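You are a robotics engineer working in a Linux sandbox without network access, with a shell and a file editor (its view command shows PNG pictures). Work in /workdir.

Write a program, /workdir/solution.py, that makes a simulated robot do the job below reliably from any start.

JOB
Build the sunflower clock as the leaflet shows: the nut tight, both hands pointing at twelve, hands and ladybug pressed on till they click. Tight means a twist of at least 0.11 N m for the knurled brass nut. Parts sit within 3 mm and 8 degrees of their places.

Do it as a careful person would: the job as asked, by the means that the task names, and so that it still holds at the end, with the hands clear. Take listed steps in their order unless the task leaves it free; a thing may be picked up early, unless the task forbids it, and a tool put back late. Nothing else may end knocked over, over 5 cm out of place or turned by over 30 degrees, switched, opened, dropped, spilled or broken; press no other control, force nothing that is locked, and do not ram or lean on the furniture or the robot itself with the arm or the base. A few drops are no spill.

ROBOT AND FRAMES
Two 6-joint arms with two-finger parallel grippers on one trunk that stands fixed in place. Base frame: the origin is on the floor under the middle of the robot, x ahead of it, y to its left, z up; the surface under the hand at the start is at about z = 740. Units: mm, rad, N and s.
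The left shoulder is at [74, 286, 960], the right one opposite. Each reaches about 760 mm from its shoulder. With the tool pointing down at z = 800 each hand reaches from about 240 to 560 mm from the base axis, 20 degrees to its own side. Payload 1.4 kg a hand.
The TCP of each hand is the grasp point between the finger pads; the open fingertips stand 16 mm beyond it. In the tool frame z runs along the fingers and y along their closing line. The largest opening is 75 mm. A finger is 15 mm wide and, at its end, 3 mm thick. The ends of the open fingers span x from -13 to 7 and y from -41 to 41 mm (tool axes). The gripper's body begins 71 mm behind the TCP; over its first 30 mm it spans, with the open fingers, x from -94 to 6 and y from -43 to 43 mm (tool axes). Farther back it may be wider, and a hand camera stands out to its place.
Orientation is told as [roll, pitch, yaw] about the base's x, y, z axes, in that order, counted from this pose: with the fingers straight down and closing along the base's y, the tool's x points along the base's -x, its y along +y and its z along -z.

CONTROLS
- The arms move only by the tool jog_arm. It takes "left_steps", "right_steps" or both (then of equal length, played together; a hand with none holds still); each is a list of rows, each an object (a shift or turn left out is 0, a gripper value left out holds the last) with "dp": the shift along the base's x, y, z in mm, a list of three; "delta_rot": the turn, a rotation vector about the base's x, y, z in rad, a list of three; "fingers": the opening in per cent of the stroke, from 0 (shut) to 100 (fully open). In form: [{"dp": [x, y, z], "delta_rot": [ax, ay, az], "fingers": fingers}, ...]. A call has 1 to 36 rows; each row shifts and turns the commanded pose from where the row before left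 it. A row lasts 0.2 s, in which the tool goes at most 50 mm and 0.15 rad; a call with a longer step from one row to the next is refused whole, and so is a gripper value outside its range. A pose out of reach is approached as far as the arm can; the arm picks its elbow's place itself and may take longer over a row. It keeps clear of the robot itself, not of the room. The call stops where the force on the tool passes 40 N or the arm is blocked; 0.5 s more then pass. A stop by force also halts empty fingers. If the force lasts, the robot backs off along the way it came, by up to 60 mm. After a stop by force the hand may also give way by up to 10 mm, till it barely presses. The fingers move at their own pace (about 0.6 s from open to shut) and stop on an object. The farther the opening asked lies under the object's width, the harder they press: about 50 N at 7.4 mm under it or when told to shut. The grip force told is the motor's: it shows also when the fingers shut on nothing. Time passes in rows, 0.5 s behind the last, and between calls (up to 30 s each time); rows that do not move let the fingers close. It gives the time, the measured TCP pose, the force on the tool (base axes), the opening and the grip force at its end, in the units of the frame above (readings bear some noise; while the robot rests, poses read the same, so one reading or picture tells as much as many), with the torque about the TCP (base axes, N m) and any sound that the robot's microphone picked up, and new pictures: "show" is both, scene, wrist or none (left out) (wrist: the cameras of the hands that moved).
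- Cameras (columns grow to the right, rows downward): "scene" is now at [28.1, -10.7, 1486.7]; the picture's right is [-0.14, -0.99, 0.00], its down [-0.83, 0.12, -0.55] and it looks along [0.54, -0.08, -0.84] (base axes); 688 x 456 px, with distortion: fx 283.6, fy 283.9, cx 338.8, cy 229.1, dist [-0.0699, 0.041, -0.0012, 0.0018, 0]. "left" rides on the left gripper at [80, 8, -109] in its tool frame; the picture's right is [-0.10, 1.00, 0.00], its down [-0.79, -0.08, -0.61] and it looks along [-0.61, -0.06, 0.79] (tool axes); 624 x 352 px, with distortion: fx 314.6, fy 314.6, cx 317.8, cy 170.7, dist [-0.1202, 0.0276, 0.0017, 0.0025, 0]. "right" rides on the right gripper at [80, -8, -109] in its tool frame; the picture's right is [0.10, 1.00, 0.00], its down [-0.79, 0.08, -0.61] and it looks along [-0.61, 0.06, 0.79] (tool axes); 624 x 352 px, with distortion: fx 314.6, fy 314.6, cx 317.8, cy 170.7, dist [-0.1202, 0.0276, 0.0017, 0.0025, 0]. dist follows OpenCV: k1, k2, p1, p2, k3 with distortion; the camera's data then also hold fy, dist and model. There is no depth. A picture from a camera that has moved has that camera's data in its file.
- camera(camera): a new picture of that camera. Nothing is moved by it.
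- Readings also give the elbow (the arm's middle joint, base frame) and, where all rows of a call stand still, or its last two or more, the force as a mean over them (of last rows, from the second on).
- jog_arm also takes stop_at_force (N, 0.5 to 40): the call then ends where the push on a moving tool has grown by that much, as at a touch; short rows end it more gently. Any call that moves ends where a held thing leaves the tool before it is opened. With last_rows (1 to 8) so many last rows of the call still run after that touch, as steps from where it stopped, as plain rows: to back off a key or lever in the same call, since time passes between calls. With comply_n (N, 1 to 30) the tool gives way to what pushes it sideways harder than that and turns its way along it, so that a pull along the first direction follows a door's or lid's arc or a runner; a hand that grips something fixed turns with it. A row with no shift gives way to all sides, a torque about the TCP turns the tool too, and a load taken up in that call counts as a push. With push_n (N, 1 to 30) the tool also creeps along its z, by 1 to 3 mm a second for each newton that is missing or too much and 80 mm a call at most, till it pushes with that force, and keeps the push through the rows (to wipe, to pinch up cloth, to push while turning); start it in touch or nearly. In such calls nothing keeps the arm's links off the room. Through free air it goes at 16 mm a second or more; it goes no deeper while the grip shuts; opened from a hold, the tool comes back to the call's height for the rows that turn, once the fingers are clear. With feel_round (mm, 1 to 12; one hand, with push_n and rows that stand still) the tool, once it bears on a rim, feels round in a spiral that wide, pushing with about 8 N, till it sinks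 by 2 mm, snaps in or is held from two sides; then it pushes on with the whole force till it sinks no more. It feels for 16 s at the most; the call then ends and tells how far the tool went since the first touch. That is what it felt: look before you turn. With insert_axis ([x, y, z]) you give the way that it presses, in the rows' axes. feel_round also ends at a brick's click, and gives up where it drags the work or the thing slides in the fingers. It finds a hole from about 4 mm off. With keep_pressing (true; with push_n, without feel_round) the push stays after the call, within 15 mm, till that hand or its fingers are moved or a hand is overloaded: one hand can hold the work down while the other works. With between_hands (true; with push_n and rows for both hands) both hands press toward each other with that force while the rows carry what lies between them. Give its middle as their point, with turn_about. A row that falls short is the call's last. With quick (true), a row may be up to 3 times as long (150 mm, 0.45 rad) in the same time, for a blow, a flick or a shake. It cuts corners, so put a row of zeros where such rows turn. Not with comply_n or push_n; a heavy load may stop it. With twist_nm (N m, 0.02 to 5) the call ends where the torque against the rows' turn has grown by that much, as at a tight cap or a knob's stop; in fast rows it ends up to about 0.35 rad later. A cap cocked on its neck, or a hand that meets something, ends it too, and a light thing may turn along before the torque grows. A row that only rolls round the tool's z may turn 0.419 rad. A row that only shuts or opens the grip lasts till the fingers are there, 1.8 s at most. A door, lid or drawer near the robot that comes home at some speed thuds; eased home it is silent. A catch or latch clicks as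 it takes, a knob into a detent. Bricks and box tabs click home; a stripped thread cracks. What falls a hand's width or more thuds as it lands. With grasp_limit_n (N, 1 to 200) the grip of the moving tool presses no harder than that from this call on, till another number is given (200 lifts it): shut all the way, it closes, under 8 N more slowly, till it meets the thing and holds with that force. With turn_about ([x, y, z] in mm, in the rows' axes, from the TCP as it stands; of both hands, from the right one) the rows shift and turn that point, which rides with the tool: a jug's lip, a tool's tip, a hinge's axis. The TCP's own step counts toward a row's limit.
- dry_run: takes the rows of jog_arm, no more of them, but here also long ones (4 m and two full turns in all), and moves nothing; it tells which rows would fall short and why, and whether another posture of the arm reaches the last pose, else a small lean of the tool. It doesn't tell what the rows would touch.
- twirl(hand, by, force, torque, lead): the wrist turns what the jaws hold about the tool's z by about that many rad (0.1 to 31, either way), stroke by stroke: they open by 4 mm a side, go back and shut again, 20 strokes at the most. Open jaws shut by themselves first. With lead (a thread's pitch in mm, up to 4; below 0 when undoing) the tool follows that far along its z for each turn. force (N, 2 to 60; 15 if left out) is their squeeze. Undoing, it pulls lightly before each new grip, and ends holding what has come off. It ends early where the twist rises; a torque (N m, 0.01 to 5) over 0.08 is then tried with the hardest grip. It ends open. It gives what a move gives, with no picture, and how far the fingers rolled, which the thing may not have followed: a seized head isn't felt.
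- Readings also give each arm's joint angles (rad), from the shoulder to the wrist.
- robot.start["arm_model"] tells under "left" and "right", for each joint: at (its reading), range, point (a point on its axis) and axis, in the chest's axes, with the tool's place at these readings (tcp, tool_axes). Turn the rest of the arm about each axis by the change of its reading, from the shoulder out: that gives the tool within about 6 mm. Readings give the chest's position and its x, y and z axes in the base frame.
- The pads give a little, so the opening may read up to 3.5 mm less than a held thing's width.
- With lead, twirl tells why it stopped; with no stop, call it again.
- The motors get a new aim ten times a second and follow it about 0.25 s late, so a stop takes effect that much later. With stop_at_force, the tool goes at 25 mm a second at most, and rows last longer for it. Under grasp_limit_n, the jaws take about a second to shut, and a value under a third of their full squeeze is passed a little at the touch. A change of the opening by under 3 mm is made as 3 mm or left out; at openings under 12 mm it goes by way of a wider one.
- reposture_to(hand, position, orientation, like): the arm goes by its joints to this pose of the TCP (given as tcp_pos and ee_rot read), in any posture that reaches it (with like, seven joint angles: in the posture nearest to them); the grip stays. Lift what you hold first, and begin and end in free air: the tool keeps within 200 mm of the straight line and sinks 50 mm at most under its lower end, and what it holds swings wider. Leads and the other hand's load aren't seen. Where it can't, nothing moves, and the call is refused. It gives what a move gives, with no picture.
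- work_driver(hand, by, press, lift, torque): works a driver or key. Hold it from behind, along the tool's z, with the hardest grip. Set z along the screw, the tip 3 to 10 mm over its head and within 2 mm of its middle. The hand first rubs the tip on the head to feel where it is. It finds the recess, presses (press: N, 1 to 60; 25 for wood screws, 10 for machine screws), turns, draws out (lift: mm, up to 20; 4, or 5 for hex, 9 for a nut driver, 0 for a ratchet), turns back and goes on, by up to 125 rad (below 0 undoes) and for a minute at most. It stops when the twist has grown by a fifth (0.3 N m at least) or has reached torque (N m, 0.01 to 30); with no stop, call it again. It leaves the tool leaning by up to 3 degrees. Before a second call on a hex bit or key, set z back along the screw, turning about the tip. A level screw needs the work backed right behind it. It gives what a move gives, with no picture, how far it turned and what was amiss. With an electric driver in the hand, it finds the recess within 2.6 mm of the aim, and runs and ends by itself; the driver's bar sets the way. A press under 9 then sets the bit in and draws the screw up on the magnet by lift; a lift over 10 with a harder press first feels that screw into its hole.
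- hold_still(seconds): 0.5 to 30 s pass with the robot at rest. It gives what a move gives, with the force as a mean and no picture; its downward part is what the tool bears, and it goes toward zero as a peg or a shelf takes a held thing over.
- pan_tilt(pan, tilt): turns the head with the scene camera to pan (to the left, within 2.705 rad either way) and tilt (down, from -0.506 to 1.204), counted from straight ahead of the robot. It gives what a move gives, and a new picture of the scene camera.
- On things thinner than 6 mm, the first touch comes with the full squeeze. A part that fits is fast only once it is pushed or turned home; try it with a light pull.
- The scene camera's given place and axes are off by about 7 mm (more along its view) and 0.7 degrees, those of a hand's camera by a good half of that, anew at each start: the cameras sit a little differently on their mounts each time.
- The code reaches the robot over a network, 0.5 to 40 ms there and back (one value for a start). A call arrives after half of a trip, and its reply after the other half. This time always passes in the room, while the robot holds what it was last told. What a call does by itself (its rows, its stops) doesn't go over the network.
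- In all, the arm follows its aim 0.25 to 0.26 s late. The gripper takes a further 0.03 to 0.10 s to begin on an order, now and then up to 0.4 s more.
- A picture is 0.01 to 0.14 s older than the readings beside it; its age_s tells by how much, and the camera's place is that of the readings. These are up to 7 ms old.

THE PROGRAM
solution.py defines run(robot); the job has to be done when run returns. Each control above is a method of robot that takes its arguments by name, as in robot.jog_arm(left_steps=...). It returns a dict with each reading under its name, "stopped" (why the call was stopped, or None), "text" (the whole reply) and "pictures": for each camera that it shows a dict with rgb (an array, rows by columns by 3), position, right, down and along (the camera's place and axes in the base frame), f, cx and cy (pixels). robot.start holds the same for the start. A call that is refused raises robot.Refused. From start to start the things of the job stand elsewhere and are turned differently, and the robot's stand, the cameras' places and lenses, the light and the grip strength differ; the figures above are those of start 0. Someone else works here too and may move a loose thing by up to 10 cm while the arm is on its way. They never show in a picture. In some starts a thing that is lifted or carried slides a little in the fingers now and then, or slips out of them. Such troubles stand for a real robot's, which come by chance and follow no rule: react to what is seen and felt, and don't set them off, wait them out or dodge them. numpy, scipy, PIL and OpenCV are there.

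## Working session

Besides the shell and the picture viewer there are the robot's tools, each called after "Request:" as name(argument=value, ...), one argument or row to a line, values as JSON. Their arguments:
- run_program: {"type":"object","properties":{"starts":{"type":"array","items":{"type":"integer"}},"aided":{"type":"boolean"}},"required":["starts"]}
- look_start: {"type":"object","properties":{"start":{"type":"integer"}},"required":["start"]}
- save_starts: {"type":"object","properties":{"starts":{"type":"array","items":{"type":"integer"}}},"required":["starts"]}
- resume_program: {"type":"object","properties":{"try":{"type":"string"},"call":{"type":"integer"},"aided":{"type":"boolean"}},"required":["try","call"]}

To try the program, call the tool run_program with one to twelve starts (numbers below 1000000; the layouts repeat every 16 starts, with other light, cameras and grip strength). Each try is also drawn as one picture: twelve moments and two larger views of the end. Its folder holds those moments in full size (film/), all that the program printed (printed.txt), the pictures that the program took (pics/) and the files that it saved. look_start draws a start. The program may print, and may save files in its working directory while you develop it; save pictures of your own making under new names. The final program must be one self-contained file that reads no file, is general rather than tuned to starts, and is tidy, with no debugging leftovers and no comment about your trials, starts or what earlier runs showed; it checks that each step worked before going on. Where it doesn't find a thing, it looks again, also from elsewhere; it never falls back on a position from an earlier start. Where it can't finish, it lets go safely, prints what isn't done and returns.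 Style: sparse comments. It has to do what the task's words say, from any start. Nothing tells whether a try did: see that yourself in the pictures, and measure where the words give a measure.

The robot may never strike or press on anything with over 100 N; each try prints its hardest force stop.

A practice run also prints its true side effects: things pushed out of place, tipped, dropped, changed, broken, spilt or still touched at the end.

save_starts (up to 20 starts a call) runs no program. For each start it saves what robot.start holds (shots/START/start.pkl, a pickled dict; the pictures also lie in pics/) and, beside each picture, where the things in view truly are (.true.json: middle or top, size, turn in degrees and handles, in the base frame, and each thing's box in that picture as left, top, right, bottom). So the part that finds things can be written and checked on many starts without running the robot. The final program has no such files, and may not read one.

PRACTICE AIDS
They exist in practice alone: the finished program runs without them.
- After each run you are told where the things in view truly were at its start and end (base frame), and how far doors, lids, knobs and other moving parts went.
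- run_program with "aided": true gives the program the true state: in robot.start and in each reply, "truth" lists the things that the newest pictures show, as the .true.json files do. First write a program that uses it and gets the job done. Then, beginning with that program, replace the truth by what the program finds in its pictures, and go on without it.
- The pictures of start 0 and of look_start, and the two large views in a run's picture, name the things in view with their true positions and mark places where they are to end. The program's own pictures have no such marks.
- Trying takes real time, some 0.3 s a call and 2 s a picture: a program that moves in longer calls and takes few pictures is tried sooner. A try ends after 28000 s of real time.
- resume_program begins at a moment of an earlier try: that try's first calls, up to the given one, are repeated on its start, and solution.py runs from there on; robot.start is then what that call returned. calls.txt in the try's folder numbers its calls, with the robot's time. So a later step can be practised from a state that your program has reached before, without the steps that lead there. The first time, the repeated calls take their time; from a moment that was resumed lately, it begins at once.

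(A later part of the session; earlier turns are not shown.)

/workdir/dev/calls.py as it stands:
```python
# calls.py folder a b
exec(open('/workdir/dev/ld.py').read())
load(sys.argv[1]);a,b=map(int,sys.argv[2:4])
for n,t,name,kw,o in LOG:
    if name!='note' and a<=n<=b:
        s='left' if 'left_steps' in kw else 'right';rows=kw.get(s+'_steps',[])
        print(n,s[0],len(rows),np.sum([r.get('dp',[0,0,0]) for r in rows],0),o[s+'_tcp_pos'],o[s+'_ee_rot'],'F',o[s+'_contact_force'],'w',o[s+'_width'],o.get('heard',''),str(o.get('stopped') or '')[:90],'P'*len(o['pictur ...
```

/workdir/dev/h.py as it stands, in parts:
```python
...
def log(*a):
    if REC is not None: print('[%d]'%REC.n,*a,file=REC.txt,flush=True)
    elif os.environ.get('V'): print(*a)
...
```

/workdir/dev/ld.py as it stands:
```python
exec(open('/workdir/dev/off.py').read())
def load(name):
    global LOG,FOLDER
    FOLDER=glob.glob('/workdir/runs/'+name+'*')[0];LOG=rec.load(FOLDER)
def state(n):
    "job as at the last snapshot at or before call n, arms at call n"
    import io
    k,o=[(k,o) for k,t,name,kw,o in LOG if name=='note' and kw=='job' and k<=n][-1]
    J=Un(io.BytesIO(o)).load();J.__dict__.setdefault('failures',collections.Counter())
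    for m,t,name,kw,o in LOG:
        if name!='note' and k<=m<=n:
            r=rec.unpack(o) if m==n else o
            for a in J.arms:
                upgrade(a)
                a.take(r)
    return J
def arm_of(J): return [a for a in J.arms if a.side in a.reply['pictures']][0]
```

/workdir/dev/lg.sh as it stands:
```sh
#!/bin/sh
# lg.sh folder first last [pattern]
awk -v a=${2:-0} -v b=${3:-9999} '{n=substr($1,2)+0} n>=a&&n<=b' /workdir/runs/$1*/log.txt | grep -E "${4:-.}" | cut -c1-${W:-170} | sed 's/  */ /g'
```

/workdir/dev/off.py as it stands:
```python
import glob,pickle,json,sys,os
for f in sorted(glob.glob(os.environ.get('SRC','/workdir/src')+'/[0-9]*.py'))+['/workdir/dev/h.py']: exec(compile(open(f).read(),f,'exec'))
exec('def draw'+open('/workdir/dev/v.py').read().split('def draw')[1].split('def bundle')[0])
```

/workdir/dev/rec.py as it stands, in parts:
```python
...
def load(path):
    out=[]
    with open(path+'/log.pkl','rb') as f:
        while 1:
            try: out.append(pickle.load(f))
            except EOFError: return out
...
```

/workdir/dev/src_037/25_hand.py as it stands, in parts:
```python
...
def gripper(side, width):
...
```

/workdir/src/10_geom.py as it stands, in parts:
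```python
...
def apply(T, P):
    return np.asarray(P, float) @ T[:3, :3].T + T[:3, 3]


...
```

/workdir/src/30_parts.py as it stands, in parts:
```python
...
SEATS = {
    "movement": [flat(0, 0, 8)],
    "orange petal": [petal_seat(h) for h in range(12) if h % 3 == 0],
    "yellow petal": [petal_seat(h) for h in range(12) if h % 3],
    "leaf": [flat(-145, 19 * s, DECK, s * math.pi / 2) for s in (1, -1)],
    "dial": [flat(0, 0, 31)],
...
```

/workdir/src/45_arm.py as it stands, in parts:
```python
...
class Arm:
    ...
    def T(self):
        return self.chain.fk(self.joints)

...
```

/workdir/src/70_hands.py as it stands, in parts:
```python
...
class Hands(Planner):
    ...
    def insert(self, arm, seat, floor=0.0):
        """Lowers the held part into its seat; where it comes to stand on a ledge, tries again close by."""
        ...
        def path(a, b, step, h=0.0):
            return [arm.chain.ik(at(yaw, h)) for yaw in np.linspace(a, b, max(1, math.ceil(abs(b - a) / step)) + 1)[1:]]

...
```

```bash
cd /workdir && grep -E "slow|twist|stop |stroke|settled nut" runs/046_start122/log.txt | head -30| cut -c1-140 | sed 's/  */ /g'; echo; grep -E "slow|twist|stop |stroke|settled nut" runs/046_start119/log.txt | head -70| cut -c1-140 | sed 's/  */ /g'
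```

```text
[408] settled nut 0.41 76 [ 0.1 0.6 -1.5 -0.3 0.1 0. ]
[411] stop 2.5 -0.05 stopped in row 21 (right hand)
[412] slow 2.50 0.124 lead 0.026
[412] twist [8.] False
[413] slow 2.62 0.128 lead 0.023
[413] twist [9.] False
[414] slow 2.75 0.122 lead 0.027
[414] twist [9.9] False
[415] stop 3.5 0.02 stopped in row 7 (right hand):
[416] slow 3.54 0.124 lead 0.028
[420] twist [20.2 22.2 19.1 13.1 16.1] False

[412] settled nut 0.47 87 [ 0.3 -0.1 1. 0.3 0.7 0. ]
[415] stroke 4.2 0.08 [ 3.3 -1.6 1.8]
[418] settled nut 0.44 86 [ 0.5 0.1 -0.3 0.1 1. -0. ]
[421] stroke 8.4 0.04 [ 4.8 -1.4 2.5]
[424] settled nut 0.34 88 [ 0.3 -0.4 -1.1 0.3 0.6 -0. ]
[427] stroke 12.6 0.04 [ 5.6 -1.9 1. ]
[430] settled nut 0.27 88 [ 0.3 0.1 -3.3 -0.1 0.1 0. ]
[433] stroke 16.8 0.04 [ 4. -1.6 1.8]
[436] settled nut 0.26 88 [ 0.3 -0.1 -3.7 0. 0.1 0. ]
[441] stroke 20.9 0.00 [ 5.9 -1.7 0.4]
[444] settled nut 0.40 88 [ 0.4 -0. -2.6 0.2 0.4 -0. ]
[447] stroke 25.1 0.05 [ 4.5 -1.3 -0.1]
[450] settled nut 0.31 88 [ 0.3 -0.5 -4.1 0.2 0.2 0. ]
[453] stroke 29.3 0.04 [ 5.1 -1.1 -0.7]
[456] settled nut 0.31 88 [ 0.3 -0.2 -6.2 -0. -0.1 -0. ]
[459] stroke 33.5 0.02 [ 5. -2.3 1.9]
[462] settled nut 0.41 89 [ 0.3 -0.8 -5.3 0.1 0.5 -0. ]
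[466] stroke 37.7 0.08 [ 4.5 -1.4 1. ]
[469] settled nut 0.50 89 [ 0.8 -0.4 -4.8 0.3 1.2 -0. ]
[472] stop 37.9 -0.02 stopped in row 3 (right hand):
[473] slow 37.90 0.109 lead 0.039
[477] twist [13.9 11.8 10.8 10.8 5.9] False
[478] slow 38.01 0.103 lead 0.048
[482] twist [18.8 18.8 14.8 13.8 10.8] False
[483] slow 38.12 0.117 lead 0.032
[483] twist [6.9] False
[484] stop 38.4 -0.06 stopped in row 4 (right hand):
[485] slow 38.43 0.092 lead 0.055
[489] twist [30.8 29.8 28.7 21.7 20.7] False
```

```bash
cd /workdir && ls runs/046_start122 | head -20; sed -n 400,425p runs/046_start122/calls.txt | cut -c1-200; W=200 dev/lg.sh 046_start122 385 425; python dev/calls.py 046_start122 405 422 | cut -c1-260
```

```text
calls.txt
film
film.png
log.pkl
log.txt
pics
printed.txt
solution.py
400 776.3 s jog_arm
401 777.8 s jog_arm
402 778.8 s jog_arm
403 779.7 s jog_arm
404 780.4 s jog_arm
405 781.5 s jog_arm
406 782.9 s jog_arm
407 784.0 s jog_arm
408 788.8 s jog_arm
409 789.9 s jog_arm
410 791.4 s jog_arm
411 797.7 s jog_arm
412 799.6 s jog_arm
413 801.3 s jog_arm
414 803.1 s jog_arm
415 806.5 s jog_arm
416 808.6 s jog_arm
417 809.3 s jog_arm
418 810.0 s jog_arm
419 810.7 s jog_arm
420 811.5 s jog_arm
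421 813.0 s jog_arm
422 813.9 s jog_arm
423 815.2 s jog_arm
424 818.5 s jog_arm
425 820.5 s jog_arm
[387] aimed [0. 0.] [-0.6 -1.4 22.3 -0.8 0.8 -0.3]
[390] landed None [-0.5 -0.8 3.1] [-0.3 -0.8 1.5 -0.6 0.7 -0.2] [-0.4, 0.4, 4.4] False
[394] clock 0.78 222 [ 0.1 -0.2 0.5 0.1 0.2 0.4]
[394] settled dial 0.62 142 [-0. -1.2 0.9 0. -0.4 -0. ]
[394] PLAN nut [ 369.5 -480.5] ('right', 0.0, 1.05) seat [0. 0.] via None
[395] rack 0.83 0.32 z 744.1 [-8. -2.1 4.1 -0. -0.6 1.4]
[395] nut 0.73 73 [-0.1 -0.2 0. 0. -0. -0.9]
[395] nut 0.73 72 [ 0. -0. 0. 0. 0. -1.1]
[396] nut 0.48 45 [-0.2 -2.1 -0. -0. -0. 2. ]
[397] miss [ 0.5 -1.5 -0.5 -0.3 -0.1 0.3]
[398] nut 0.39 29 [-0.1 0.5 0. 0. 0. -0.3]
[399] clock 0.60 365 [ 1.6 -1.3 0.6 -0.9 0.2 -0.5]
[399] nut 0.71 53 [ 0.5 0.1 0. -0.4 0.4 0.2]
[399] nut 0.69 52 [ 0.2 -0.6 0.7 -1.5 1. 0.9]
[399] nut 0.66 48 [ 0.8 0.7 0.3 8.2 -4.6 -0.2]
[399] nut 0.72 54 [-0. -0.8 -0. -9.9 5.8 0.2]
[399] over [-5.3 1.3 46.2 1. 0.1 1. ]
[400] clock 0.64 374 [-1.5 0.9 -0.3 0. -0. 0.3]
[400] nut 0.78 59 [ 0.5 0.1 0. -0.2 0.3 0.2]
[400] nut 0.77 58 [ 0.4 -0.1 0.3 -0.5 0.5 0.6]
[400] nut 0.79 58 [ 0.9 0.7 0.4 8.9 -4.9 -0.1]
[400] nut 0.79 59 [ 0. -0.8 -0. -9.8 5.8 0.2]
[400] hover [ 3.1 -1. 33.2 0.1 0.2 -0.3]
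[401] clock 0.63 354 [ 0.1 0. 0.3 0. -0. -0.1]
[401] nut 0.71 53 [ 0.6 0. -0.2 -0.5 0.5 -0.1]
[401] nut 0.74 55 [ 0.7 0.2 -0.6 -0.6 0.5 -0.8]
[401] nut 0.70 52 [ 0.9 0.5 0.2 8.1 -4.5 -0. ]
[401] nut 0.71 52 [ 0. -0.9 -0.2 -10.3 6.2 -0.2]
[401] hover [ 1.2 -0.5 23.2 -0. -0.1 -0.1]
[403] aimed [0. 0.] [-0.3 -1. 15.8 -0.5 0.5 -0.1]
[405] landed None [-0.9 -1.2 13.3] [-0.1 -1.6 8.6 -0.5 0.3 -0.1] [-1.2, 0.4, 4.2] False
[408] clock 0.63 287 [ 2.1 -0. 0.1 0.6 0. -0.2]
[408] settled nut 0.41 76 [ 0.1 0.6 -1.5 -0.3 0.1 0. ]
[411] stop 2.5 -0.05 stopped in row 21 (right hand)
[412] slow 2.50 0.124 lead 0.026
[412] twist [8.] False
[413] slow 2.62 0.128 lead 0.023
[413] twist [9.] False
[414] slow 2.75 0.122 lead 0.027
[414] twist [9.9] False
[415] stop 3.5 0.02 stopped in row 7 (right hand):
[416] slow 3.54 0.124 lead 0.028
[420] twist [20.2 22.2 19.1 13.1 16.1] False
[423] PLAN hour hand [ 411.4 -472.4] ('right', 0.0, 0) seat [0. 0.] via None
[424] rack 0.78 0.41 z 743.6 [ 0.7 2.3 -0.5 -0.1 1.3 0.5]
[424] hour hand 0.84 84 [-2. -0.1 0. -0. -0.2 -0.2]
[425] hour hand 0.80 72 [-0.5 -0.6 -0. 0. -0.2 -0.4]
405 r 3 [ -1.2  -1.2 -13.9] [449.0, -119.9, 813.8] [0.009, -0.009, 0.434] F [-1.2, 0.4, 4.2] w 24.6   
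406 r 1 [0 0 0] [448.9, -119.8, 814.7] [0.009, -0.009, 0.434] F [1.3, -0.4, 0.8] w 41.6   
407 r 3 [ 5.6  1.  43.4] [448.1, -120.4, 834.4] [0.009, 0.0, 0.435] F [1.2, 0.3, -1.0] w 41.6   P
408 r 21 [ -1.3  -1.8 -33.7] [451.3, -118.7, 812.8] [-0.019, 0.002, 2.536] F [0.3, -0.2, 0.7] w 41.6   P
409 r 2 [ -3.    3.5 -10.3] [450.3, -116.8, 804.8] [-0.021, -0.004, 2.552] F [0.6, 1.1, 0.8] w 41.6   
410 r 1 [0 0 0] [449.9, -117.4, 803.4] [-0.021, -0.006, 2.555] F [-0.6, -0.9, -0.3] w 24.7   
411 r 32 [-3.1 -6.8  0.6] [450.6, -119.9, 803.2] [0.019, -0.025, 0.051] F [-2.1, -0.4, -1.3] w 24.7  stopped in row 21 (right hand): the torque grew by the amount asked; the commanded pose is 
412 r 7 [ -1.1  -7.2 -16.1] [452.0, -120.9, 801.6] [0.012, -0.017, -0.073] F [0.9, 2.4, 5.6] w 24.7   
413 r 6 [-1.   0.7  0.3] [452.1, -121.0, 801.6] [0.016, -0.017, -0.201] F [-1.3, -0.1, 4.2] w 24.7   
414 r 6 [-0.5 -0.8  0. ] [452.2, -120.8, 801.7] [0.015, -0.014, -0.323] F [1.5, 0.4, 5.9] w 24.7   
415 r 11 [-4.9  5.2 11.6] [450.2, -120.4, 803.3] [0.025, 0.004, -0.993] F [-1.8, 0.1, -1.0] w 24.7  stopped in row 7 (right hand): the torque grew by the amount asked; the commanded pose is  
416 r 8 [ -7.6 -12.3 -16. ] [451.1, -122.0, 802.0] [0.021, -0.002, -1.117] F [2.8, 1.5, 6.5] w 24.7   
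417 r 1 [0 0 0] [451.1, -122.0, 802.0] [0.021, -0.002, -1.119] F [2.4, 2.5, 6.7] w 24.7   
418 r 1 [0 0 0] [450.7, -122.1, 801.9] [0.017, -0.002, -1.126] F [0.9, 0.7, 4.4] w 24.7   
419 r 1 [0 0 0] [450.8, -122.1, 801.9] [0.019, -0.002, -1.126] F [0.6, 1.1, 4.9] w 24.7   
420 r 1 [0 0 0] [450.8, -122.1, 801.9] [0.019, -0.002, -1.126] F [1.1, 0.6, 5.6] w 24.7   
421 r 5 [12.  11.8 26.1] [451.2, -121.2, 805.7] [0.021, 0.009, -1.126] F [-0.2, -0.1, -1.0] w 24.7   
422 r 1 [0 0 0] [450.7, -121.3, 805.8] [0.017, 0.009, -1.126] F [-1.2, 0.3, -1.1] w 32.8   
```

```bash
cd /workdir && cat dev/calls.py dev/rec.py | head -80; python - <<'E'
import sys;sys.path.insert(0,'dev');import rec
import numpy as np
for run,a,b in (('046_start122',409,421),('046_start119',468,490)):
  for k,t,name,kw,o in rec.load('runs/'+run):
    if name!='note' and a<=k<=b:
        print(k,name,o.get('right_moment'),np.round(o['right_joint angles'],3)[-1],(o['stopped'] or '')[:200],o.get('heard'))
E
```

```text
# calls.py folder a b
exec(open('/workdir/dev/ld.py').read())
load(sys.argv[1]);a,b=map(int,sys.argv[2:4])
for n,t,name,kw,o in LOG:
    if name!='note' and a<=n<=b:
        s='left' if 'left_steps' in kw else 'right';rows=kw.get(s+'_steps',[])
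        print(n,s[0],len(rows),np.sum([r.get('dp',[0,0,0]) for r in rows],0),o[s+'_tcp_pos'],o[s+'_ee_rot'],'F',o[s+'_contact_force'],'w',o[s+'_width'],o.get('heard',''),str(o.get('stopped') or '')[:90],'P'*len(o['pictures']))
import pickle,time,cv2,numpy as np
class Rec:
    def __init__(s,r):
        s._r=r;s.start=r.start;s.Refused=r.Refused;s.f=open('log.pkl','wb');s.tag='';s.n=0;s.extra=None;s.save('start',{},r.start)
    def save(s,name,kw,o):
        o=dict(o);o['pictures']={k:{**p,'rgb':cv2.imencode('.png',p['rgb'],[16,1])[1]} for k,p in o.get('pictures',{}).items()}
        pickle.dump((s.n,s.tag,name,kw,o),s.f);s.f.flush()
    def note(s,what,x): pickle.dump((s.n,s.tag,'note',what,x),s.f)
    def __getattr__(s,name):
        fn=getattr(s._r,name)
        def call(**kw):
            o=fn(**kw);s.n+=1;s.save(name,kw,o);return o
        return call
def load(path):
    out=[]
    with open(path+'/log.pkl','rb') as f:
        while 1:
            try: out.append(pickle.load(f))
            except EOFError: return out
def unpack(o):
    return {**o,'pictures':{k:{**p,'rgb':cv2.imdecode(p['rgb'],1)} for k,p in o['pictures'].items()}}
409 jog_arm [-0.03, 0.0, 0.0] -2.025  None
410 jog_arm [-0.01, -0.04, 0.02] -2.03  None
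411 jog_arm [0.03, 0.03, -0.05] 0.344 stopped in row 21 (right hand): the torque grew by the amount asked; the commanded pose is now the measured one None
412 jog_arm [0.08, -0.04, 0.12] 0.456  None
413 jog_arm [0.03, 0.04, 0.13] 0.572  None
414 jog_arm [-0.01, -0.14, 0.14] 0.686  None
415 jog_arm [0.05, 0.02, 0.02] 1.321 stopped in row 7 (right hand): the torque grew by the amount asked; the commanded pose is now the measured one None
416 jog_arm [-0.09, 0.31, 0.24] 1.443  None
417 jog_arm [-0.07, 0.26, 0.26] 1.445  None
418 jog_arm [-0.01, 0.1, 0.23] 1.452  None
419 jog_arm [0.01, 0.1, 0.17] 1.452  None
420 jog_arm [-0.05, 0.11, 0.2] 1.452  None
421 jog_arm [0.06, 0.01, 0.0] 1.449  None
468 jog_arm [0.03, -0.02, 0.02] 1.986  None
469 jog_arm [-0.02, 0.01, -0.05] -2.018  None
470 jog_arm [0.01, 0.0, 0.01] -2.012  None
471 jog_arm [0.03, 0.08, 0.01] -2.012  None
472 jog_arm [0.14, -0.16, -0.02] -1.782 stopped in row 3 (right hand): the torque grew by the amount asked; the commanded pose is now the measured one None
473 jog_arm [-0.06, 0.25, 0.18] -1.665  None
474 jog_arm [-0.12, 0.24, 0.16] -1.665  None
475 jog_arm [-0.13, 0.21, 0.15] -1.663  None
476 jog_arm [-0.11, 0.19, 0.15] -1.662  None
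477 jog_arm [-0.07, 0.17, 0.1] -1.662  None
478 jog_arm [-0.09, 0.11, 0.23] -1.562  None
479 jog_arm [-0.1, 0.16, 0.23] -1.56  None
480 jog_arm [-0.14, 0.15, 0.19] -1.559  None
481 jog_arm [-0.11, 0.17, 0.18] -1.559  None
482 jog_arm [-0.1, 0.19, 0.15] -1.557  None
483 jog_arm [-0.02, 0.07, 0.11] -1.44  None
484 jog_arm [-0.06, 0.05, -0.06] -1.25 stopped in row 4 (right hand): the torque grew by the amount asked; the commanded pose is now the measured one None
485 jog_arm [-0.07, 0.18, 0.35] -1.162  None
486 jog_arm [-0.08, 0.28, 0.34] -1.161  None
487 jog_arm [-0.1, 0.24, 0.33] -1.157  None
488 jog_arm [-0.13, 0.27, 0.26] -1.155  None
489 jog_arm [-0.12, 0.28, 0.25] -1.154  None
490 jog_arm [-0.01, 0.13, -0.01] -1.162  None
```

```bash
cd /workdir && for r in 046_start131 044_start97; do n=$(grep "PLAN ladybug" runs/$r/log.txt | head -1 | sed 's/\[\([0-9]*\)\].*/\1/'); echo "== $r"; W=170 dev/lg.sh $r $n 9999 'PLAN|landed|poised|press|miss|TROUBLE|settled|SLID'; done
```

```text
== 046_start131
[508] settled minute hand 0.89 0.89 0.89 0.42 0.42 111 [ 0.2 -0.1 0. -0.1 -0.2 -0.1]
[508] PLAN ladybug [ 371.7 -347.7] ('right', 0.0, 3.14) seat [-172. 0.] via [ 350. -100.]
[511] miss [-0.6 -0.6 -0. -0.1 -0. -0.1]
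[516] PLAN ladybug [ 350.4 -100.8] ('right', 0.0, 0) seat [-172. 0.] via None
[520] miss [-0.3 -0.8 1.3 -0.2 0.1 0.1]
[529] landed None [-0.5 0.3 2.8] [ 0.2 0.2 0.2 -1.2 0.8 0.1] [-0.1, -0.2, 6.5] False
[530] poised [ 0.1 0. 0. -0.9 0.6 0.4]
[531] press 12 [-1.1, 0.5, 11.4] False [ 0.2 -0.6 -0.7]
[532] press 17 [-1.2, -1.2, 14.6] False [ 0. -0.7 -1. ]
[533] press 23 [-1.8, -0.7, 20.7] False [ 0.5 -0.8 -2. ]
[534] press 30 [-1.6, -1.2, 22.9] False [ 0.5 -0.8 -2.1]
[541] landed None [0.3 0.1 3.9] [ 0.4 -0.2 -0.1 -0.2 0.4 -0.1] [0.3, -0.5, 4.9] False
[542] poised [ 0.3 -0.2 0.1 0. 0.2 -0.1]
[543] press 12 [-0.1, -0.1, 10.8] False [ 0.2 -0.1 -0.5]
[544] press 17 [-2.7, -0.6, 11.9] False [ 0.5 -0.4 -0.5]
[545] press 23 [0.2, 0.3, 16.1] False [ 0.4 -0.3 -1.7]
[546] press 30 [0.0, 0.3, 22.6] False [ 0.7 -0.6 -2. ]
[554] landed 7.5 [-0.4 0.2 5.1] [ 1.2 0. 4.6 0.1 -0.2 -0.1] [-0.6, -0.8, 1.6] False
[560] landed 7.5 [2.1 0.4 7.7] [ 2.5 0.2 7.7 -0.1 -0. -0.1] [1.6, -0.2, 7.7] False
[566] landed 7.5 [ 0.8 -0.1 6.8] [ 0.8 -0.2 6.7 -1.3 1.1 0.1] [-1.2, 0.5, 1.7] False
[573] landed None [-1.1 -0.7 3.2] [-0.8 -0.5 1.8 -0.4 0.7 0.1] [0.2, 0.1, 7.1] False
[574] poised [-1. -0.3 2.4 -0.1 0.5 0.2]
[575] press 12 [-1.8, 0.3, 9.6] False [ 0.4 -0.6 -0.2]
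[576] press 17 [1.2, 1.3, 13.3] False [ 0.4 -0.5 -1.1]
[577] press 23 [-0.6, 0.0, 18.7] False [ 0.6 -1. -1.5]
[578] press 30 [-0.2, 2.4, 22.6] False [ 0.6 -1.3 -1.9]
[591] landed 7.5 [ 1.8 -0.8 8.9] [ 1.8 -0.8 8.9 -1.2 0.4 -0.2] [0.6, 1.0, 8.5] False
[600] landed None [ 0. -0.1 3.4] [-0. -0.1 0.9 -0.2 0.4 0.2] [-0.3, 0.0, 10.1] False
[601] poised [-0.2 -0.3 1.2 0.1 0.2 0.4]
[602] press 12 [-0.4, -0.7, 11.2] False [ 0.3 -0.4 -0.2]
[603] press 17 [0.1, 2.1, 12.0] False [ 0.3 -0.6 -1.2]
[604] press 23 [-0.8, 0.4, 19.9] False [ 0.4 -0.5 -1.7]
[605] press 30 [1.1, 1.2, 26.1] False [-1. -1. -2.]
[615] landed None [-0.7 0.8 4.6] [-0.5 0.5 0.8 -0.3 -0.6 -0.1] [0.2, -0.3, 6.2] False
[616] poised [-0.5 -0. 1.3 -0.1 -0.7 -0. ]
[617] press 12 [0.6, 1.3, 11.8] False [ 0.3 -0.4 -0.4]
[618] press 17 [1.5, 1.3, 13.2] False [ 0.5 -0.6 -1.3]
[619] press 23 [-0.2, 0.6, 17.3] False [ 0.5 -0.6 -1.6]
[620] press 30 [-1.3, 0.7, 21.8] False [ 0.1 -0.7 -1.9]
[627] landed None [-0.7 0.3 4.4] [-0.7 0.1 1.6 -0.1 0.2 0. ] [1.0, 0.1, 6.4] False
[628] poised [-0.7 -0.2 1.5 0.1 -0.1 0.2]
[629] press 12 [-0.5, 0.8, 8.4] False [ 0.2 -0.3 -0.4]
[630] press 17 [-0.4, -0.3, 13.0] False [ 0.6 -0.4 -0.6]
[631] press 23 [0.9, 1.4, 17.2] False [ 0.5 -0.7 -1.8]
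[632] press 30 [-1.2, 0.2, 23.8] False [ 0.2 -0.8 -2.3]
[640] landed None [-0.7 0.6 4.7] [-0.7 0. 1.5 0. 0.3 -0.1] [0.0, 0.9, 6.5] False
[641] poised [-0.6 -0.1 1.5 0.3 0.1 0.1]
[642] press 12 [0.6, 0.3, 9.0] False [ 0.3 -0.6 -0.3]
[643] press 17 [0.8, 0.9, 13.7] False [ 0.2 -0.4 -0.6]
[644] press 23 [-1.9, 0.8, 19.4] True [ 0.5 -0.6 -1.9]
[647] settled ladybug 0.98 0.98 0.98 1.00 0.94 46 [-0.1 0.8 -0. -0.1 -0. 0.3]
== 044_start97
[467] settled minute hand 0.86 0.47 0.87 0.43 0.40 118 [ 0. -0.2 0.1 -0.1 -0.6 -0.6]
[467] PLAN ladybug [ 525.3 -332.1] ('right', -0.2, 3.14) seat [-172. 0.] via [310. -80.]
[470] miss [-2. 0.2 1.2 0.1 0.1 -0.1]
[475] PLAN ladybug [308.6 -80.1] ('right', 0.13, 0) seat [-172. 0.] via None
[478] miss [ 0.7 0. -0.1 -0.2 0.4 -0.2]
[493] landed 7.5 [-2.3 -0.8 5.5] [-1.3 -0.5 5.5 -0.6 0.9 0.2] [-0.7, -0.3, 3.2] False
[501] landed None [ 0.3 -0.5 3.8] [ 0.6 -0.6 -0.2 -0.7 0.7 -0.1] [-0.5, -0.5, 6.0] False
[502] poised [ 0.4 -0.4 -1.3 -0.7 0.4 -0. ]
[503] press 12 [-1.5, 0.3, 11.2] False [ 0.9 -0.2 -0.8]
[504] press 17 [-2.2, -1.3, 13.1] False [ 1.2 -0.1 -1. ]
[505] press 23 [-0.7, 0.2, 17.2] False [ 1.3 -0.3 -2. ]
[506] press 30 [-0.7, 0.3, 25.0] False [ 1.5 -0.5 -2.4]
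[513] landed None [-0.7 -0.2 4.7] [-0.6 -0.7 -0.1 0.2 0.3 0.2] [-0.1, 0.3, 5.9] False
[514] poised [-1.1 -0.1 -0.2 0.1 0.3 0.2]
[515] press 12 [0.2, -0.4, 9.7] False [ 1.2 -0.2 -0.8]
[516] press 17 [0.0, -0.3, 14.9] False [ 1.4 0. -1.1]
[517] press 23 [-1.8, -0.8, 19.8] False [ 1.9 -0.3 -2.3]
[518] press 30 [-1.5, -0.1, 25.8] False [ 2.2 -0.4 -2.6]
[529] landed None [-1.6 0.2 4.8] [-0.3 0.2 -0.4 0. 0.1 0.2] [0.0, -0.3, 4.0] False
[530] poised [-0.6 0.4 -0.6 -0.1 -0. 0. ]
[531] press 12 [-0.9, 0.7, 10.6] False [ 0.9 -0.2 -0.6]
[532] press 17 [0.1, 0.4, 14.4] False [ 1.2 -0. -0.8]
[533] press 23 [0.3, 0.3, 19.3] False [ 1.2 -0.7 -2. ]
[534] press 30 [-1.4, -0.7, 26.3] False [ 1.4 -0.8 -2.4]
[542] landed None [-0.1 0.7 5.3] [-0.7 -0.5 -0.3 0.2 0.3 0.2] [1.0, -1.0, 4.8] False
[543] poised [-1.1 -0.2 -0.2 0.2 0.3 0.2]
[544] press 12 [0.2, 0.6, 11.1] False [ 1.2 -0.2 -0.6]
[545] press 17 [-1.3, 0.6, 14.2] False [ 1.3 -0.2 -1.9]
[546] press 23 [-1.4, 0.7, 17.2] False [ 1.6 -0.4 -2. ]
[547] press 30 [-1.0, -0.8, 28.0] False [ 1.8 -0.7 -2.4]
[550] SLID 2.2 px
[558] landed None [-2.1 -0.7 4.4] [-1.6 -0.7 -0.3 -0.1 9.8 -0.2] [2.9, 0.8, 5.8] False
[559] poised [-2.2 -0.5 0.4 -0.2 10.1 -0.1]
[560] press 12 [1.4, 0.6, 11.6] False [ 1.1 0. -0.6]
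[561] press 17 [0.1, -0.4, 15.3] True [ 1.5 -0. -1.9]
[564] settled ladybug 0.67 0.61 0.63 0.68 0.65 52 [-0.3 0.6 -0. -0.1 -0.1 -1.9]
```

```bash
cd /workdir && for r in runs/04[3-6]_*; do n=$(grep "PLAN ladybug" $r/log.txt | tail -1 | sed 's/\[\([0-9]*\)\].*/\1/'); [ -z "$n" ] && continue; echo "== $r $(grep 'PLAN ladybug' $r/log.txt | tail -1 | cut -c1-100)"; awk -v a=$n '{k=substr($1,2)+0} k>=a' $r/log.txt | grep -E 'miss|poised|press' | tail -5 | cut -c1-120 | sed 's/  */ /g'; done
```

```text
== runs/043_start105 [603] PLAN ladybug [369.5 -21.5] ('right', -0.35, 3.69) seat [-172.    0.] via None
[606] miss [ 1.1 -0.7 -0.2 -0. -0. 0.2]
[614] poised [-0.7 -1. -0.5 0.5 0.2 0.3]
[615] press 12 [-1.1, -0.2, 10.7] False [-1. -0.2 -1.9]
[616] press 17 [-1.2, -0.7, 16.3] True [-1.6 0. -4.2]
== runs/043_start107 [605] PLAN ladybug [ 345.2 -258.9] ('right', 0.0, 3.14) seat [-172.    0.] via None
[610] miss [ 1.6 2.6 -1.5 0.1 -0.2 -0.1]
[620] poised [0.6 0.2 1.9 0.2 0.4 0.1]
[621] press 12 [0.5, -0.3, 11.3] False [-0.8 -0. -1.4]
[622] press 17 [-0.5, -0.2, 11.4] False [-1.3 -0. -1.8]
[623] press 23 [0.5, -1.2, 15.1] True [-1.7 0.2 -3.6]
== runs/044_start103 [818] PLAN ladybug [ 336.  -247.8] ('right', 0.13, 0) seat [-172.    0.] via None
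[1096] poised [-1.6 -0.9 2.5 0.1 0.4 -0.1]
[1097] press 12 [0.5, 1.1, 10.5] False [-0.2 -0.5 -1.2]
[1098] press 17 [-0.4, -0.7, 12.1] False [-1. -1. -1.7]
[1099] press 23 [-0.1, 2.0, 18.3] False [-1.2 -1.4 -3.2]
[1100] press 30 [0.0, 0.8, 22.4] False [-1.7 -1.8 -4. ]
== runs/044_start111 [559] PLAN ladybug [ 486.4 -397.4] ('right', 0.0, 3.14) seat [-172.    0.] via None
[562] miss [ 0.2 -0.7 -0.3 -0.1 -0. -0.1]
[572] poised [ 0. 0.2 0.4 -0.5 0.3 -0.1]
[573] press 12 [0.9, 0.1, 9.9] False [-1.3 0.2 -2. ]
[574] press 17 [1.0, -0.5, 13.3] True [-1.6 0.4 -3.9]
== runs/044_start97 [475] PLAN ladybug [308.6 -80.1] ('right', 0.13, 0) seat [-172.    0.] via None
[546] press 23 [-1.4, 0.7, 17.2] False [ 1.6 -0.4 -2. ]
[547] press 30 [-1.0, -0.8, 28.0] False [ 1.8 -0.7 -2.4]
[559] poised [-2.2 -0.5 0.4 -0.2 10.1 -0.1]
[560] press 12 [1.4, 0.6, 11.6] False [ 1.1 0. -0.6]
[561] press 17 [0.1, -0.4, 15.3] True [ 1.5 -0. -1.9]
== runs/044_start99 [658] PLAN ladybug [ 329.8 -101.5] ('right', 0.0, 0) seat [-172.    0.] via None
[661] miss [-0.7 -0.1 -0.5 -0.2 0. -0.3]
[669] poised [ 1.4 -0.1 -1.7 -0.1 0.8 -0.3]
[670] press 12 [0.4, 0.4, 10.1] False [ 0.4 -0.1 -0.5]
[671] press 17 [-0.8, -1.0, 12.4] False [ 0.6 -0.3 -0.8]
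[672] press 23 [-0.6, -0.8, 16.8] True [ 0.5 -0.4 -1.7]
== runs/045_start112 [472] PLAN ladybug [ 349.7 -321. ] ('right', 0.0, 0) seat [-172.    0.] via None
[475] miss [-0.8 0.2 -0.4 -0.1 -0. -0.1]
[493] poised [ 1.3 0.5 -0.2 -0.2 0.2 -0. ]
[494] press 12 [0.4, -0.2, 10.7] False [ 0.1 -0. -0.5]
[495] press 17 [-0.6, 0.6, 13.5] True [-0.3 -0.7 -1.6]
== runs/045_start114 [535] PLAN ladybug [ 344.5 -229.7] ('right', -0.2, 2.59) seat [-172.    0.] via None
[538] miss [-0.9 -1.1 0.3 -0. 0.1 0.1]
[558] poised [-0.1 -0.2 1.1 -0.6 0.2 -0.2]
[559] press 12 [0.4, -0.1, 9.9] False [-0.6 -0.5 -0.2]
[560] press 17 [0.6, 1.0, 16.0] True [-0.8 -0.5 -1.7]
== runs/045_start117 [541] PLAN ladybug [ 287.  -205.3] ('right', 0.0, 0.55) seat [-172.    0.] via None
[544] miss [ 0.2 -0.4 0.7 0. 0.2 -0. ]
[556] poised [-1.9 0. -0.2 -0.4 0.2 -0. ]
[557] press 12 [-0.2, 0.0, 11.6] False [ 0.6 -0.3 -1.1]
[558] press 17 [1.4, 0.0, 14.7] True [ 0.5 -0.3 -2.2]
== runs/045_start118 [505] PLAN ladybug [ 545.8 -354.5] ('right', -0.2, 0) seat [-172.    0.] via None
[509] miss [ 2.2 -1.2 1.1 -0.2 -0.5 0. ]
[523] poised [ 1.7 0.6 0.2 -0.8 0.1 -0.8]
[524] press 12 [-0.8, 0.3, 7.9] False [-0.4 -0.7 -2.4]
[525] press 17 [0.0, 0.9, 11.1] False [-0.8 -0.5 -2.9]
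[526] press 23 [0.2, 0.7, 21.0] True [-1. -0.7 -5. ]
== runs/046_start116 [794] PLAN ladybug [307.5  58.2] ('right', 0.19, 0) seat [-172.    0.] via None
[933] press 12 [-0.3, -0.3, 11.6] False [ 0.3 -0.6 -1. ]
[948] poised [ 0.6 0.4 0. 0.4 0.1 -0.7]
[949] press 12 [0.3, 1.1, 9.0] False [ 0.8 -0.2 -1.2]
[967] poised [ 1.2 0.2 -1.1 -0.4 0.2 -0.4]
[968] press 12 [0.4, -2.0, 9.3] False [ 0.2 -0.1 -0.8]
== runs/046_start119 [558] PLAN ladybug [ 347.9 -183.1] ('right', 0.0, 3.14) seat [-172.    0.] via None
[561] miss [-0.2 -2.1 -0.5 -0. -0.1 0.1]
[583] poised [ 0.1 -0.3 2.6 -0.8 -0.6 -0.2]
[584] press 12 [1.4, -0.8, 8.8] False [-2.4 0.8 -1.5]
[585] press 17 [-0.6, 0.1, 12.0] True [-3.2 0.8 -3. ]
== runs/046_start120 [611] PLAN ladybug [ 405.3 -279.3] ('right', 0.0, 0) seat [-172.    0.] via None
[614] miss [ 1.1 1. -0.6 0.1 0.2 0.2]
[626] poised [-0.8 0.4 1.1 -0.9 0.8 -0.1]
[627] press 12 [0.0, 0.2, 12.0] False [-0.4 -0.7 -1.4]
[628] press 17 [-0.8, 0.6, 15.9] False [-1.4 -1.4 -2.3]
[629] press 23 [-2.3, 0.6, 19.3] True [-2.2 -2. -4. ]
== runs/046_start124 [486] PLAN ladybug [ 583.7 -291.5] ('right', 0.0, 3.14) seat [-172.    0.] via None
[489] miss [ 0.7 -0.8 0.8 -0.1 -0.1 0. ]
[502] poised [ 0.2 0.3 1.7 -0.2 -0.1 -0. ]
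[503] press 12 [-0.7, 0.0, 10.9] False [-0.4 -0.5 -1.7]
[504] press 17 [-0.4, 0.6, 11.6] False [-1.2 -1.1 -2. ]
[505] press 23 [-0.3, 0.7, 16.4] True [-1.4 -1.6 -4.2]
== runs/046_start125 [537] PLAN ladybug [ 551.4 -343.3] ('right', 0.0, 0) seat [-172.    0.] via None
[540] miss [ 0.3 0.9 -0.5 -0. 0. -0.5]
[587] poised [-1.7 0.1 3.1 0.1 0.4 -0.2]
[588] press 12 [1.2, 0.8, 12.2] False [ 0.2 -0.5 -0.7]
[589] press 17 [-0.2, -1.0, 13.2] False [ 0.2 -0.5 -1.1]
[590] press 23 [0.4, 0.9, 19.3] True [ 0.6 -0.7 -2.7]
== runs/046_start126 [506] PLAN ladybug [ 556.1 -280.7] ('right', 0.0, 0) seat [-172.    0.] via None
[509] miss [-0.4 -0.1 -0.6 0.1 0.3 -0.2]
[517] poised [ 0.3 0.5 1.6 -0.2 0.8 0.3]
[518] press 12 [0.9, 0.7, 11.0] False [ 0.3 -0.6 -1.2]
[519] press 17 [0.5, -0.9, 14.1] False [ 0.3 -0.6 -1.3]
[520] press 23 [0.7, -0.1, 17.9] True [-0.2 -1.3 -2.7]
== runs/046_start131 [516] PLAN ladybug [ 350.4 -100.8] ('right', 0.0, 0) seat [-172.    0.] via None
[632] press 30 [-1.2, 0.2, 23.8] False [ 0.2 -0.8 -2.3]
[641] poised [-0.6 -0.1 1.5 0.3 0.1 0.1]
[642] press 12 [0.6, 0.3, 9.0] False [ 0.3 -0.6 -0.3]
[643] press 17 [0.8, 0.9, 13.7] False [ 0.2 -0.4 -0.6]
[644] press 23 [-1.9, 0.8, 19.4] True [ 0.5 -0.6 -1.9]
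```

```bash
cd /workdir && cat dev/ld.py; for r in runs/04[0-6]_*; do awk -v r=$r '/PLAN/{k=$3} /press 30.*False/{n[k]++} /press .*True/{m[k]++} END{printf "%s", r; for(x in n) printf " %s:%d", x, n[x]; print ""}' $r/log.txt; done
```

```text
exec(open('/workdir/dev/off.py').read())
def load(name):
    global LOG,FOLDER
    FOLDER=glob.glob('/workdir/runs/'+name+'*')[0];LOG=rec.load(FOLDER)
def state(n):
    "job as at the last snapshot at or before call n, arms at call n"
    import io
    k,o=[(k,o) for k,t,name,kw,o in LOG if name=='note' and kw=='job' and k<=n][-1]
    J=Un(io.BytesIO(o)).load();J.__dict__.setdefault('failures',collections.Counter())
    for m,t,name,kw,o in LOG:
        if name!='note' and k<=m<=n:
            r=rec.unpack(o) if m==n else o
            for a in J.arms:
                upgrade(a)
                a.take(r)
    return J
def arm_of(J): return [a for a in J.arms if a.side in a.reply['pictures']][0]
runs/040_start66
runs/040_start68
runs/041_start72
runs/041_start73
runs/042_start80
runs/042_start81
runs/042_start82
runs/042_start83
runs/042_start84
runs/042_start85
runs/042_start86
runs/042_start87
runs/042_start88
runs/042_start89
runs/042_start90
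runs/042_start91
runs/043_start105
runs/043_start107
runs/044_start103 ladybug:16
runs/044_start111
runs/044_start97 ladybug:4
runs/044_start99
runs/045_start112
runs/045_start114
runs/045_start117
runs/045_start118
runs/046_start116
runs/046_start119
runs/046_start120
runs/046_start122 hour:33
runs/046_start124
runs/046_start125
runs/046_start126 minute:2
runs/046_start131 ladybug:6
```

```bash
cd /workdir && cat > /tmp/z.py <<'E'
exec(open('/workdir/dev/ld.py').read())
import re
for r in sorted(glob.glob('/workdir/runs/04[3-6]_*')):
    name=r.split('/')[-1];load(name)
    L=open(r+'/log.txt').read().split('\n')
    plans=[l for l in L if 'PLAN ladybug' in l]
    n=int(re.match(r'\[(\d+)',plans[-1]).group(1)) if plans else None
    if n is None: continue
    miss=[l for l in L if 'miss' in l and int(re.match(r'\[(\d+)',l).group(1))>=n]
    if not miss: continue
    m=int(re.match(r'\[(\d+)',miss[0]).group(1))
    J=state(m+1)
    s=[kw for k,t,nm,kw,o in LOG if nm!='note' and k==m+1][0];side='left' if 'left_steps' in s else 'right'
    a=[a for a in J.arms if a.side==side][0]
    th=[t for t in J.loose if t.kind=='ladybug'][0]
    tips=apply(a.T,gripper(side,20.0).corners)[:,2].min()
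    print(name,'clock z %.1f'%J.clock[2,3],'bug',th.T[:3,3],'tips %.1f'%tips,'seat',(J.clock@SEATS['ladybug'][0])[:3,3],'F',a.reply[side+'_contact_force'],'w',a.width)
E
python /tmp/z.py; W=150 dev/lg.sh 046_start126 460 506 'PLAN|miss|landed|poised|press|SLID'
```

```text
043_start105 clock z 738.1 bug [369.5 -21.5 740. ] tips 743.7 seat [ 589.9 -250.3  755.8] F [0.6, -0.5, 0.7] w 19.8
043_start107 clock z 740.5 bug [ 345.2 -258.9  740. ] tips 745.0 seat [372.2 -64.6 755.2] F [-0.9, -0.4, 1.1] w 19.8
044_start103 clock z 739.8 bug [ 336.  -247.8  740. ] tips 744.4 seat [330.1 -79.7 755.3] F [0.0, -0.5, -0.3] w 19.4
044_start111 clock z 742.3 bug [ 486.4 -397.4  739.9] tips 742.7 seat [360.4 -20.5 758.2] F [-1.3, 0.6, 1.0] w 20.2
044_start97 clock z 740.2 bug [308.6 -80.1 740. ] tips 743.1 seat [ 253.9 -195.1  755.6] F [0.1, -0.5, 2.2] w 20.0
044_start99 clock z 742.8 bug [ 329.8 -101.5  740. ] tips 743.3 seat [ 279.6 -217.1  757.8] F [1.2, -1.0, 1.6] w 19.7
045_start112 clock z 742.6 bug [ 349.7 -321.   740. ] tips 742.7 seat [ 282.5 -203.3  757.9] F [0.6, 0.7, 1.4] w 19.9
045_start114 clock z 741.3 bug [ 344.5 -229.7  740. ] tips 743.3 seat [ 284.1 -103.5  755.2] F [-0.1, 0.7, 0.8] w 19.8
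045_start117 clock z 739.8 bug [ 287.  -205.3  740. ] tips 742.1 seat [283.3 -40.2 752.1] F [0.4, 0.3, 0.7] w 19.9
045_start118 clock z 741.7 bug [ 545.8 -354.5  740. ] tips 743.0 seat [334.4  36.9 758.3] F [-3.1, -0.1, 0.7] w 19.9
046_start116 clock z 741.1 bug [307.5  58.2 740. ] tips 743.5 seat [250.5 -56.2 758.9] F [1.7, 0.3, 2.8] w 19.8
046_start119 clock z 742.4 bug [ 347.9 -183.1  740. ] tips 743.9 seat [331.  -56.7 757. ] F [-0.1, -0.2, 1.2] w 19.8
046_start120 clock z 740.8 bug [ 405.3 -279.3  740. ] tips 743.1 seat [418.3  26.  754.4] F [-1.6, -0.2, 0.3] w 19.8
046_start124 clock z 740.8 bug [ 583.7 -291.5  740. ] tips 742.1 seat [ 447.4 -276.6  756. ] F [-0.2, -1.1, 1.5] w 20.0
046_start125 clock z 739.7 bug [ 551.4 -343.3  740. ] tips 743.4 seat [ 317.8 -133.7  752.8] F [-1.4, -0.4, 0.8] w 19.9
046_start126 clock z 740.1 bug [ 556.1 -280.7  740. ] tips 743.8 seat [ 341.4 -147.3  752.7] F [-0.1, -1.5, 1.2] w 19.7
046_start131 clock z 741.0 bug [ 350.4 -100.8  740. ] tips 742.3 seat [ 278.4 -208.1  755.7] F [0.9, 0.9, 0.7] w 19.8
[462] landed None [0.8 0. 3.4] [ 0.5 -0.2 2.3 0.2 0.6 -0.1] [0.5, -1.1, 6.1] False
[463] poised [ 0.7 -0.1 4. 0.2 0.4 -0.2]
[464] press 12 [-0.7, -0.4, 11.7] False [-0.5 -0.6 -0.9]
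[465] press 17 [-0.1, -0.4, 14.2] False [-0.7 -0.5 -2. ]
[466] press 23 [-0.3, -1.4, 18.2] False [-1.1 -0.8 -2.9]
[467] press 30 [-0.1, -1.1, 25.1] False [-3.1 -1.7 -6.1]
[475] landed None [ 0.1 -0.1 4.5] [ 0. -0.1 2.1 -0.4 0.4 -0.2] [2.1, 0.1, 6.3] False
[476] poised [ 0.4 0. 3.9 -0.4 0.2 -0.2]
[477] press 12 [0.9, -0.5, 11.4] False [-0.5 -0.5 -1.4]
[478] press 17 [1.3, -0.4, 13.9] False [-0.8 -0.6 -2.3]
[479] press 23 [-0.2, -1.1, 21.6] False [-1.3 -0.6 -4.1]
[480] press 30 [-0.1, 0.7, 24.3] False [-3.2 -1.4 -6.1]
[499] landed None [4.1 1.9 8.2] [ 2.1 0.8 -1.2 0.1 -0.3 0.1] [0.3, 1.1, 0.8] False
[500] poised [ 2.6 0.3 0.1 0.1 -0.4 0. ]
[501] press 12 [1.7, 0.9, 9.3] False [-0.7 -0.3 -3.5]
[502] press 17 [1.8, -0.1, 11.8] False [-0.7 -0.7 -4.1]
[503] press 23 [0.5, 0.7, 15.8] True [-1. -1. -6.1]
[506] PLAN ladybug [ 556.1 -280.7] ('right', 0.0, 0) seat [-172. 0.] via None
```

```bash
cd /workdir && cat > /tmp/l.py <<'E'
import glob,re,collections,numpy as np
D=collections.defaultdict(list)
for r in sorted(glob.glob('/workdir/runs/04[3-6]_*')):
    k=None
    for l in open(r+'/log.txt'):
        if 'PLAN' in l: k=l.split()[2]
        if 'landed' in l and 'None' not in l:
            v=[float(x) for x in re.findall(r'-?\d+\.\d*',l)]
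            led,st,now,F=v[0],v[1:4],v[4:10],v[10:13]
            D['petal' if k in('orange','yellow','leaf') else k].append((st[2]-led,now[2]-led,F[2]))
for k,v in D.items():
    v=np.array(v);print(k,len(v),'F<3.5:',(v[:,2]<3.5).sum(),'sank>1:',(v[:,0]-v[:,1]>1).sum(),'F pct',np.percentile(v[:,2],[5,25,50,75,95]).round(1),'h pct',np.percentile(v[:,1],[5,25,50,75,95]).round(1))
    print('   low F:',v[v[:,2]<3.5].round(1).tolist()[:25])
E
python /tmp/l.py
```

```text
hour 11 F<3.5: 1 sank>1: 2 F pct [3.5 5.6 6.3 6.6 8.2] h pct [-1.5 -0.5  2.5  2.8  3.8]
   low F: [[0.5, -0.1, 3.0]]
minute 15 F<3.5: 1 sank>1: 1 F pct [3.9 4.8 5.5 6.2 8.8] h pct [-1.8 -0.6 -0.3  1.2  2.2]
   low F: [[-0.6, -2.1, 3.3]]
petal 29 F<3.5: 11 sank>1: 13 F pct [1.7 2.8 4.3 4.9 5.6] h pct [-4.7 -2.8 -2.3 -1.6 -0.7]
   low F: [[-1.3, -1.6, 1.8], [-1.3, -2.6, 1.6], [-0.6, -1.5, 2.8], [-0.7, -1.1, 2.4], [-0.9, -1.4, 2.2], [-1.6, -3.3, 3.0], [-1.1, -1.6, 3.0], [-1.5, -2.3, 2.8], [3.1, -2.8, 1.9], [-0.5, -3.3, 1.0], [-2.2, -2.6, 2.3]]
ladybug 46 F<3.5: 13 sank>1: 5 F pct [1.6 3.  4.6 5.6 7.6] h pct [-3.2 -1.5 -0.6  0.1  1.3]
   low F: [[-0.5, -0.7, 2.9], [-2.0, -2.0, 3.2], [-1.1, -2.4, 1.5], [-2.4, -3.2, 2.4], [0.4, -2.4, 1.9], [0.1, -2.9, 1.8], [-1.0, -1.6, 2.5], [-1.5, -3.0, 2.1], [-0.8, -3.3, 1.2], [-0.5, -1.3, 2.9], [-0.6, -0.9, 2.3], [-2.4, -2.9, 1.6], [-0.7, -0.8, 1.7]]
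nut 15 F<3.5: 5 sank>1: 9 F pct [2.1 3.2 4.  4.6 8. ] h pct [-3.2 -2.2 -1.5 -1.   0.6]
   low F: [[-1.9, -2.4, 1.6], [0.2, -1.1, 2.3], [-0.8, -1.3, 3.3], [0.7, -2.1, 3.2], [-0.0, -0.9, 2.8]]
movement 1 F<3.5: 0 sank>1: 0 F pct [5.9 5.9 5.9 5.9 5.9] h pct [-3.1 -3.1 -3.1 -3.1 -3.1]
   low F: []
```

```bash
cd /workdir && W=170 dev/lg.sh 046_start119 0 20 ; echo ...; W=170 dev/lg.sh 046_start119 214 222 'clock|TROUBLE|PLAN|over|survey'; echo ...;  W=170 dev/lg.sh 046_start119 240 252 'clock|TROUBLE|PLAN|over|survey'; echo ...;  W=170 dev/lg.sh 046_start119 358 372 'clock|TROUBLE|PLAN|over|survey'
```

```text
[3] edge 562.0
[5] survey [] [('nut', array([ 343., -449.])), ('hou', array([ 385., -461.])), ('min', array([ 426., -471.])), ('mov', array([ 475., -355.])), ('ora', array([398., 108.])
[6] clock 0.94 476 [ 4.8 14.2 7.3 2.8 -6.4 -1.7]
[6] cal [31.1 6.5] [ -0.4 0.2 14.3 99.8 -17.9 23.3] [27.6 -4. -1.1] [-3.5 1.7] [0. 0.]
[7] clock 0.90 472 [ 0.1 -0.1 2.6 0.7 -0. -0. ]
[7] cal [33.2 33.4 8.5] [ -1. -2.3 11.6 112.6 -19.1 -4.6] [29.9 -2.8 -3.3] [-3.9 2.6] [0. 0.]
[8] clock 0.91 438 [-1.8 2.1 0.6 0.2 0.3 0.3]
[8] cal [38.8 38.7 35. 14.2] [ -1.1 -1.8 13.2 109.7 -17.2 0.3] [29.7 -2.7 -2.9] [-4.1 2.9] [0. 0.]
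[9] clock 0.82 323 [ 1.2 0.7 1. 0.2 -0.3 -0.1]
[9] cal [42.3 42.2 40.6 41.9 17.7] [ -1.2 -0.8 14.1 109.3 -18.3 -5.1] [29.8 -2.6 -2.6] [-4.1 3.2] [0. 0.]
[9] PLAN movement [ 471. -351.7] ('right', 0.0, 0.0) seat [0. 0.] via None
[10] movement 0.96 0.32 0.79 0.81 123 [ 7.6 -3. -2. 0. 0.1 -1.8]
[11] movement 0.92 116 [ 0.7 -0. -0.4 -0. 0.1 -0.2]
[12] miss [-0.4 0.5 -1.2 0.3 0.1 -0.2]
[13] movement 0.86 91 [ 1.4 0.3 0.3 0. -0.5 0.5]
[14] clock 0.02 5 [-1.2 2.1 0.2 0. 0. 0.5]
[14] TROUBLE the clock isn't where it was
[18] survey [] [('nut', array([ 339., -445.])), ('hou', array([ 381., -457.])), ('min', array([ 422., -467.])), ('ora', array([396., 113.])), ('ora', array([453., 128.]))
[19] movement 0.84 89 [-0.4 -0.2 0.8 -0.1 0.2 -0.1]
[19] movement 0.83 88 [-0.4 -0.2 0.8 -0.1 0.3 -0.1]
[19] movement 0.83 86 [ 2.1 -0.2 1. -0.1 -11.1 -0.1]
[19] movement 0.84 88 [-2.9 -0.2 1.1 -0.1 11.6 -0.1]
...
[219] clock 0.72 96 [ 0.1 -5.7 -5.2 -1.3 0.8 0.1]
[219] over [ 5.3 7. 46.5 0.9 -1.8 -0.1]
[220] clock 0.07 17 [-0.9 -1.3 2.7 0.1 -0.3 -0.1]
[220] TROUBLE the clock isn't where it was
...
[246] clock 0.00 0 [-0. 0.3 0. -0. -0. 0. ]
[246] TROUBLE the clock isn't where it was
...
[364] clock 0.81 362 [ 0.5 -0. 1.3 0. -0.1 -0. ]
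[364] PLAN dial [ 559.8 -482.2] ('right', 0.0, 1.57) seat [0. 0.] via None
[365] clock 0.04 40 [ 0.9 1.7 0.9 0.2 0. -0.2]
[365] TROUBLE the clock isn't where it was
[370] survey [] [('nut', array([ 335., -441.])), ('hou', array([ 377., -453.])), ('min', array([ 418., -463.])), ('dia', array([ 560., -482.])), ('lad', array([ 678., -32
[370] PLAN dial [ 559.8 -482.2] ('right', 0.0, 1.57) seat [0. 0.] via None
[371] clock 0.81 749 [ 4.1 5.5 1.3 -1.1 0.7 0.2]
[372] clock 0.80 868 [-5. -4.3 -4.9 0.8 -0.8 -0.4]
[372] PLAN dial [ 559.8 -482.2] ('right', 0.0, 1.57) seat [0. 0.] via None
```

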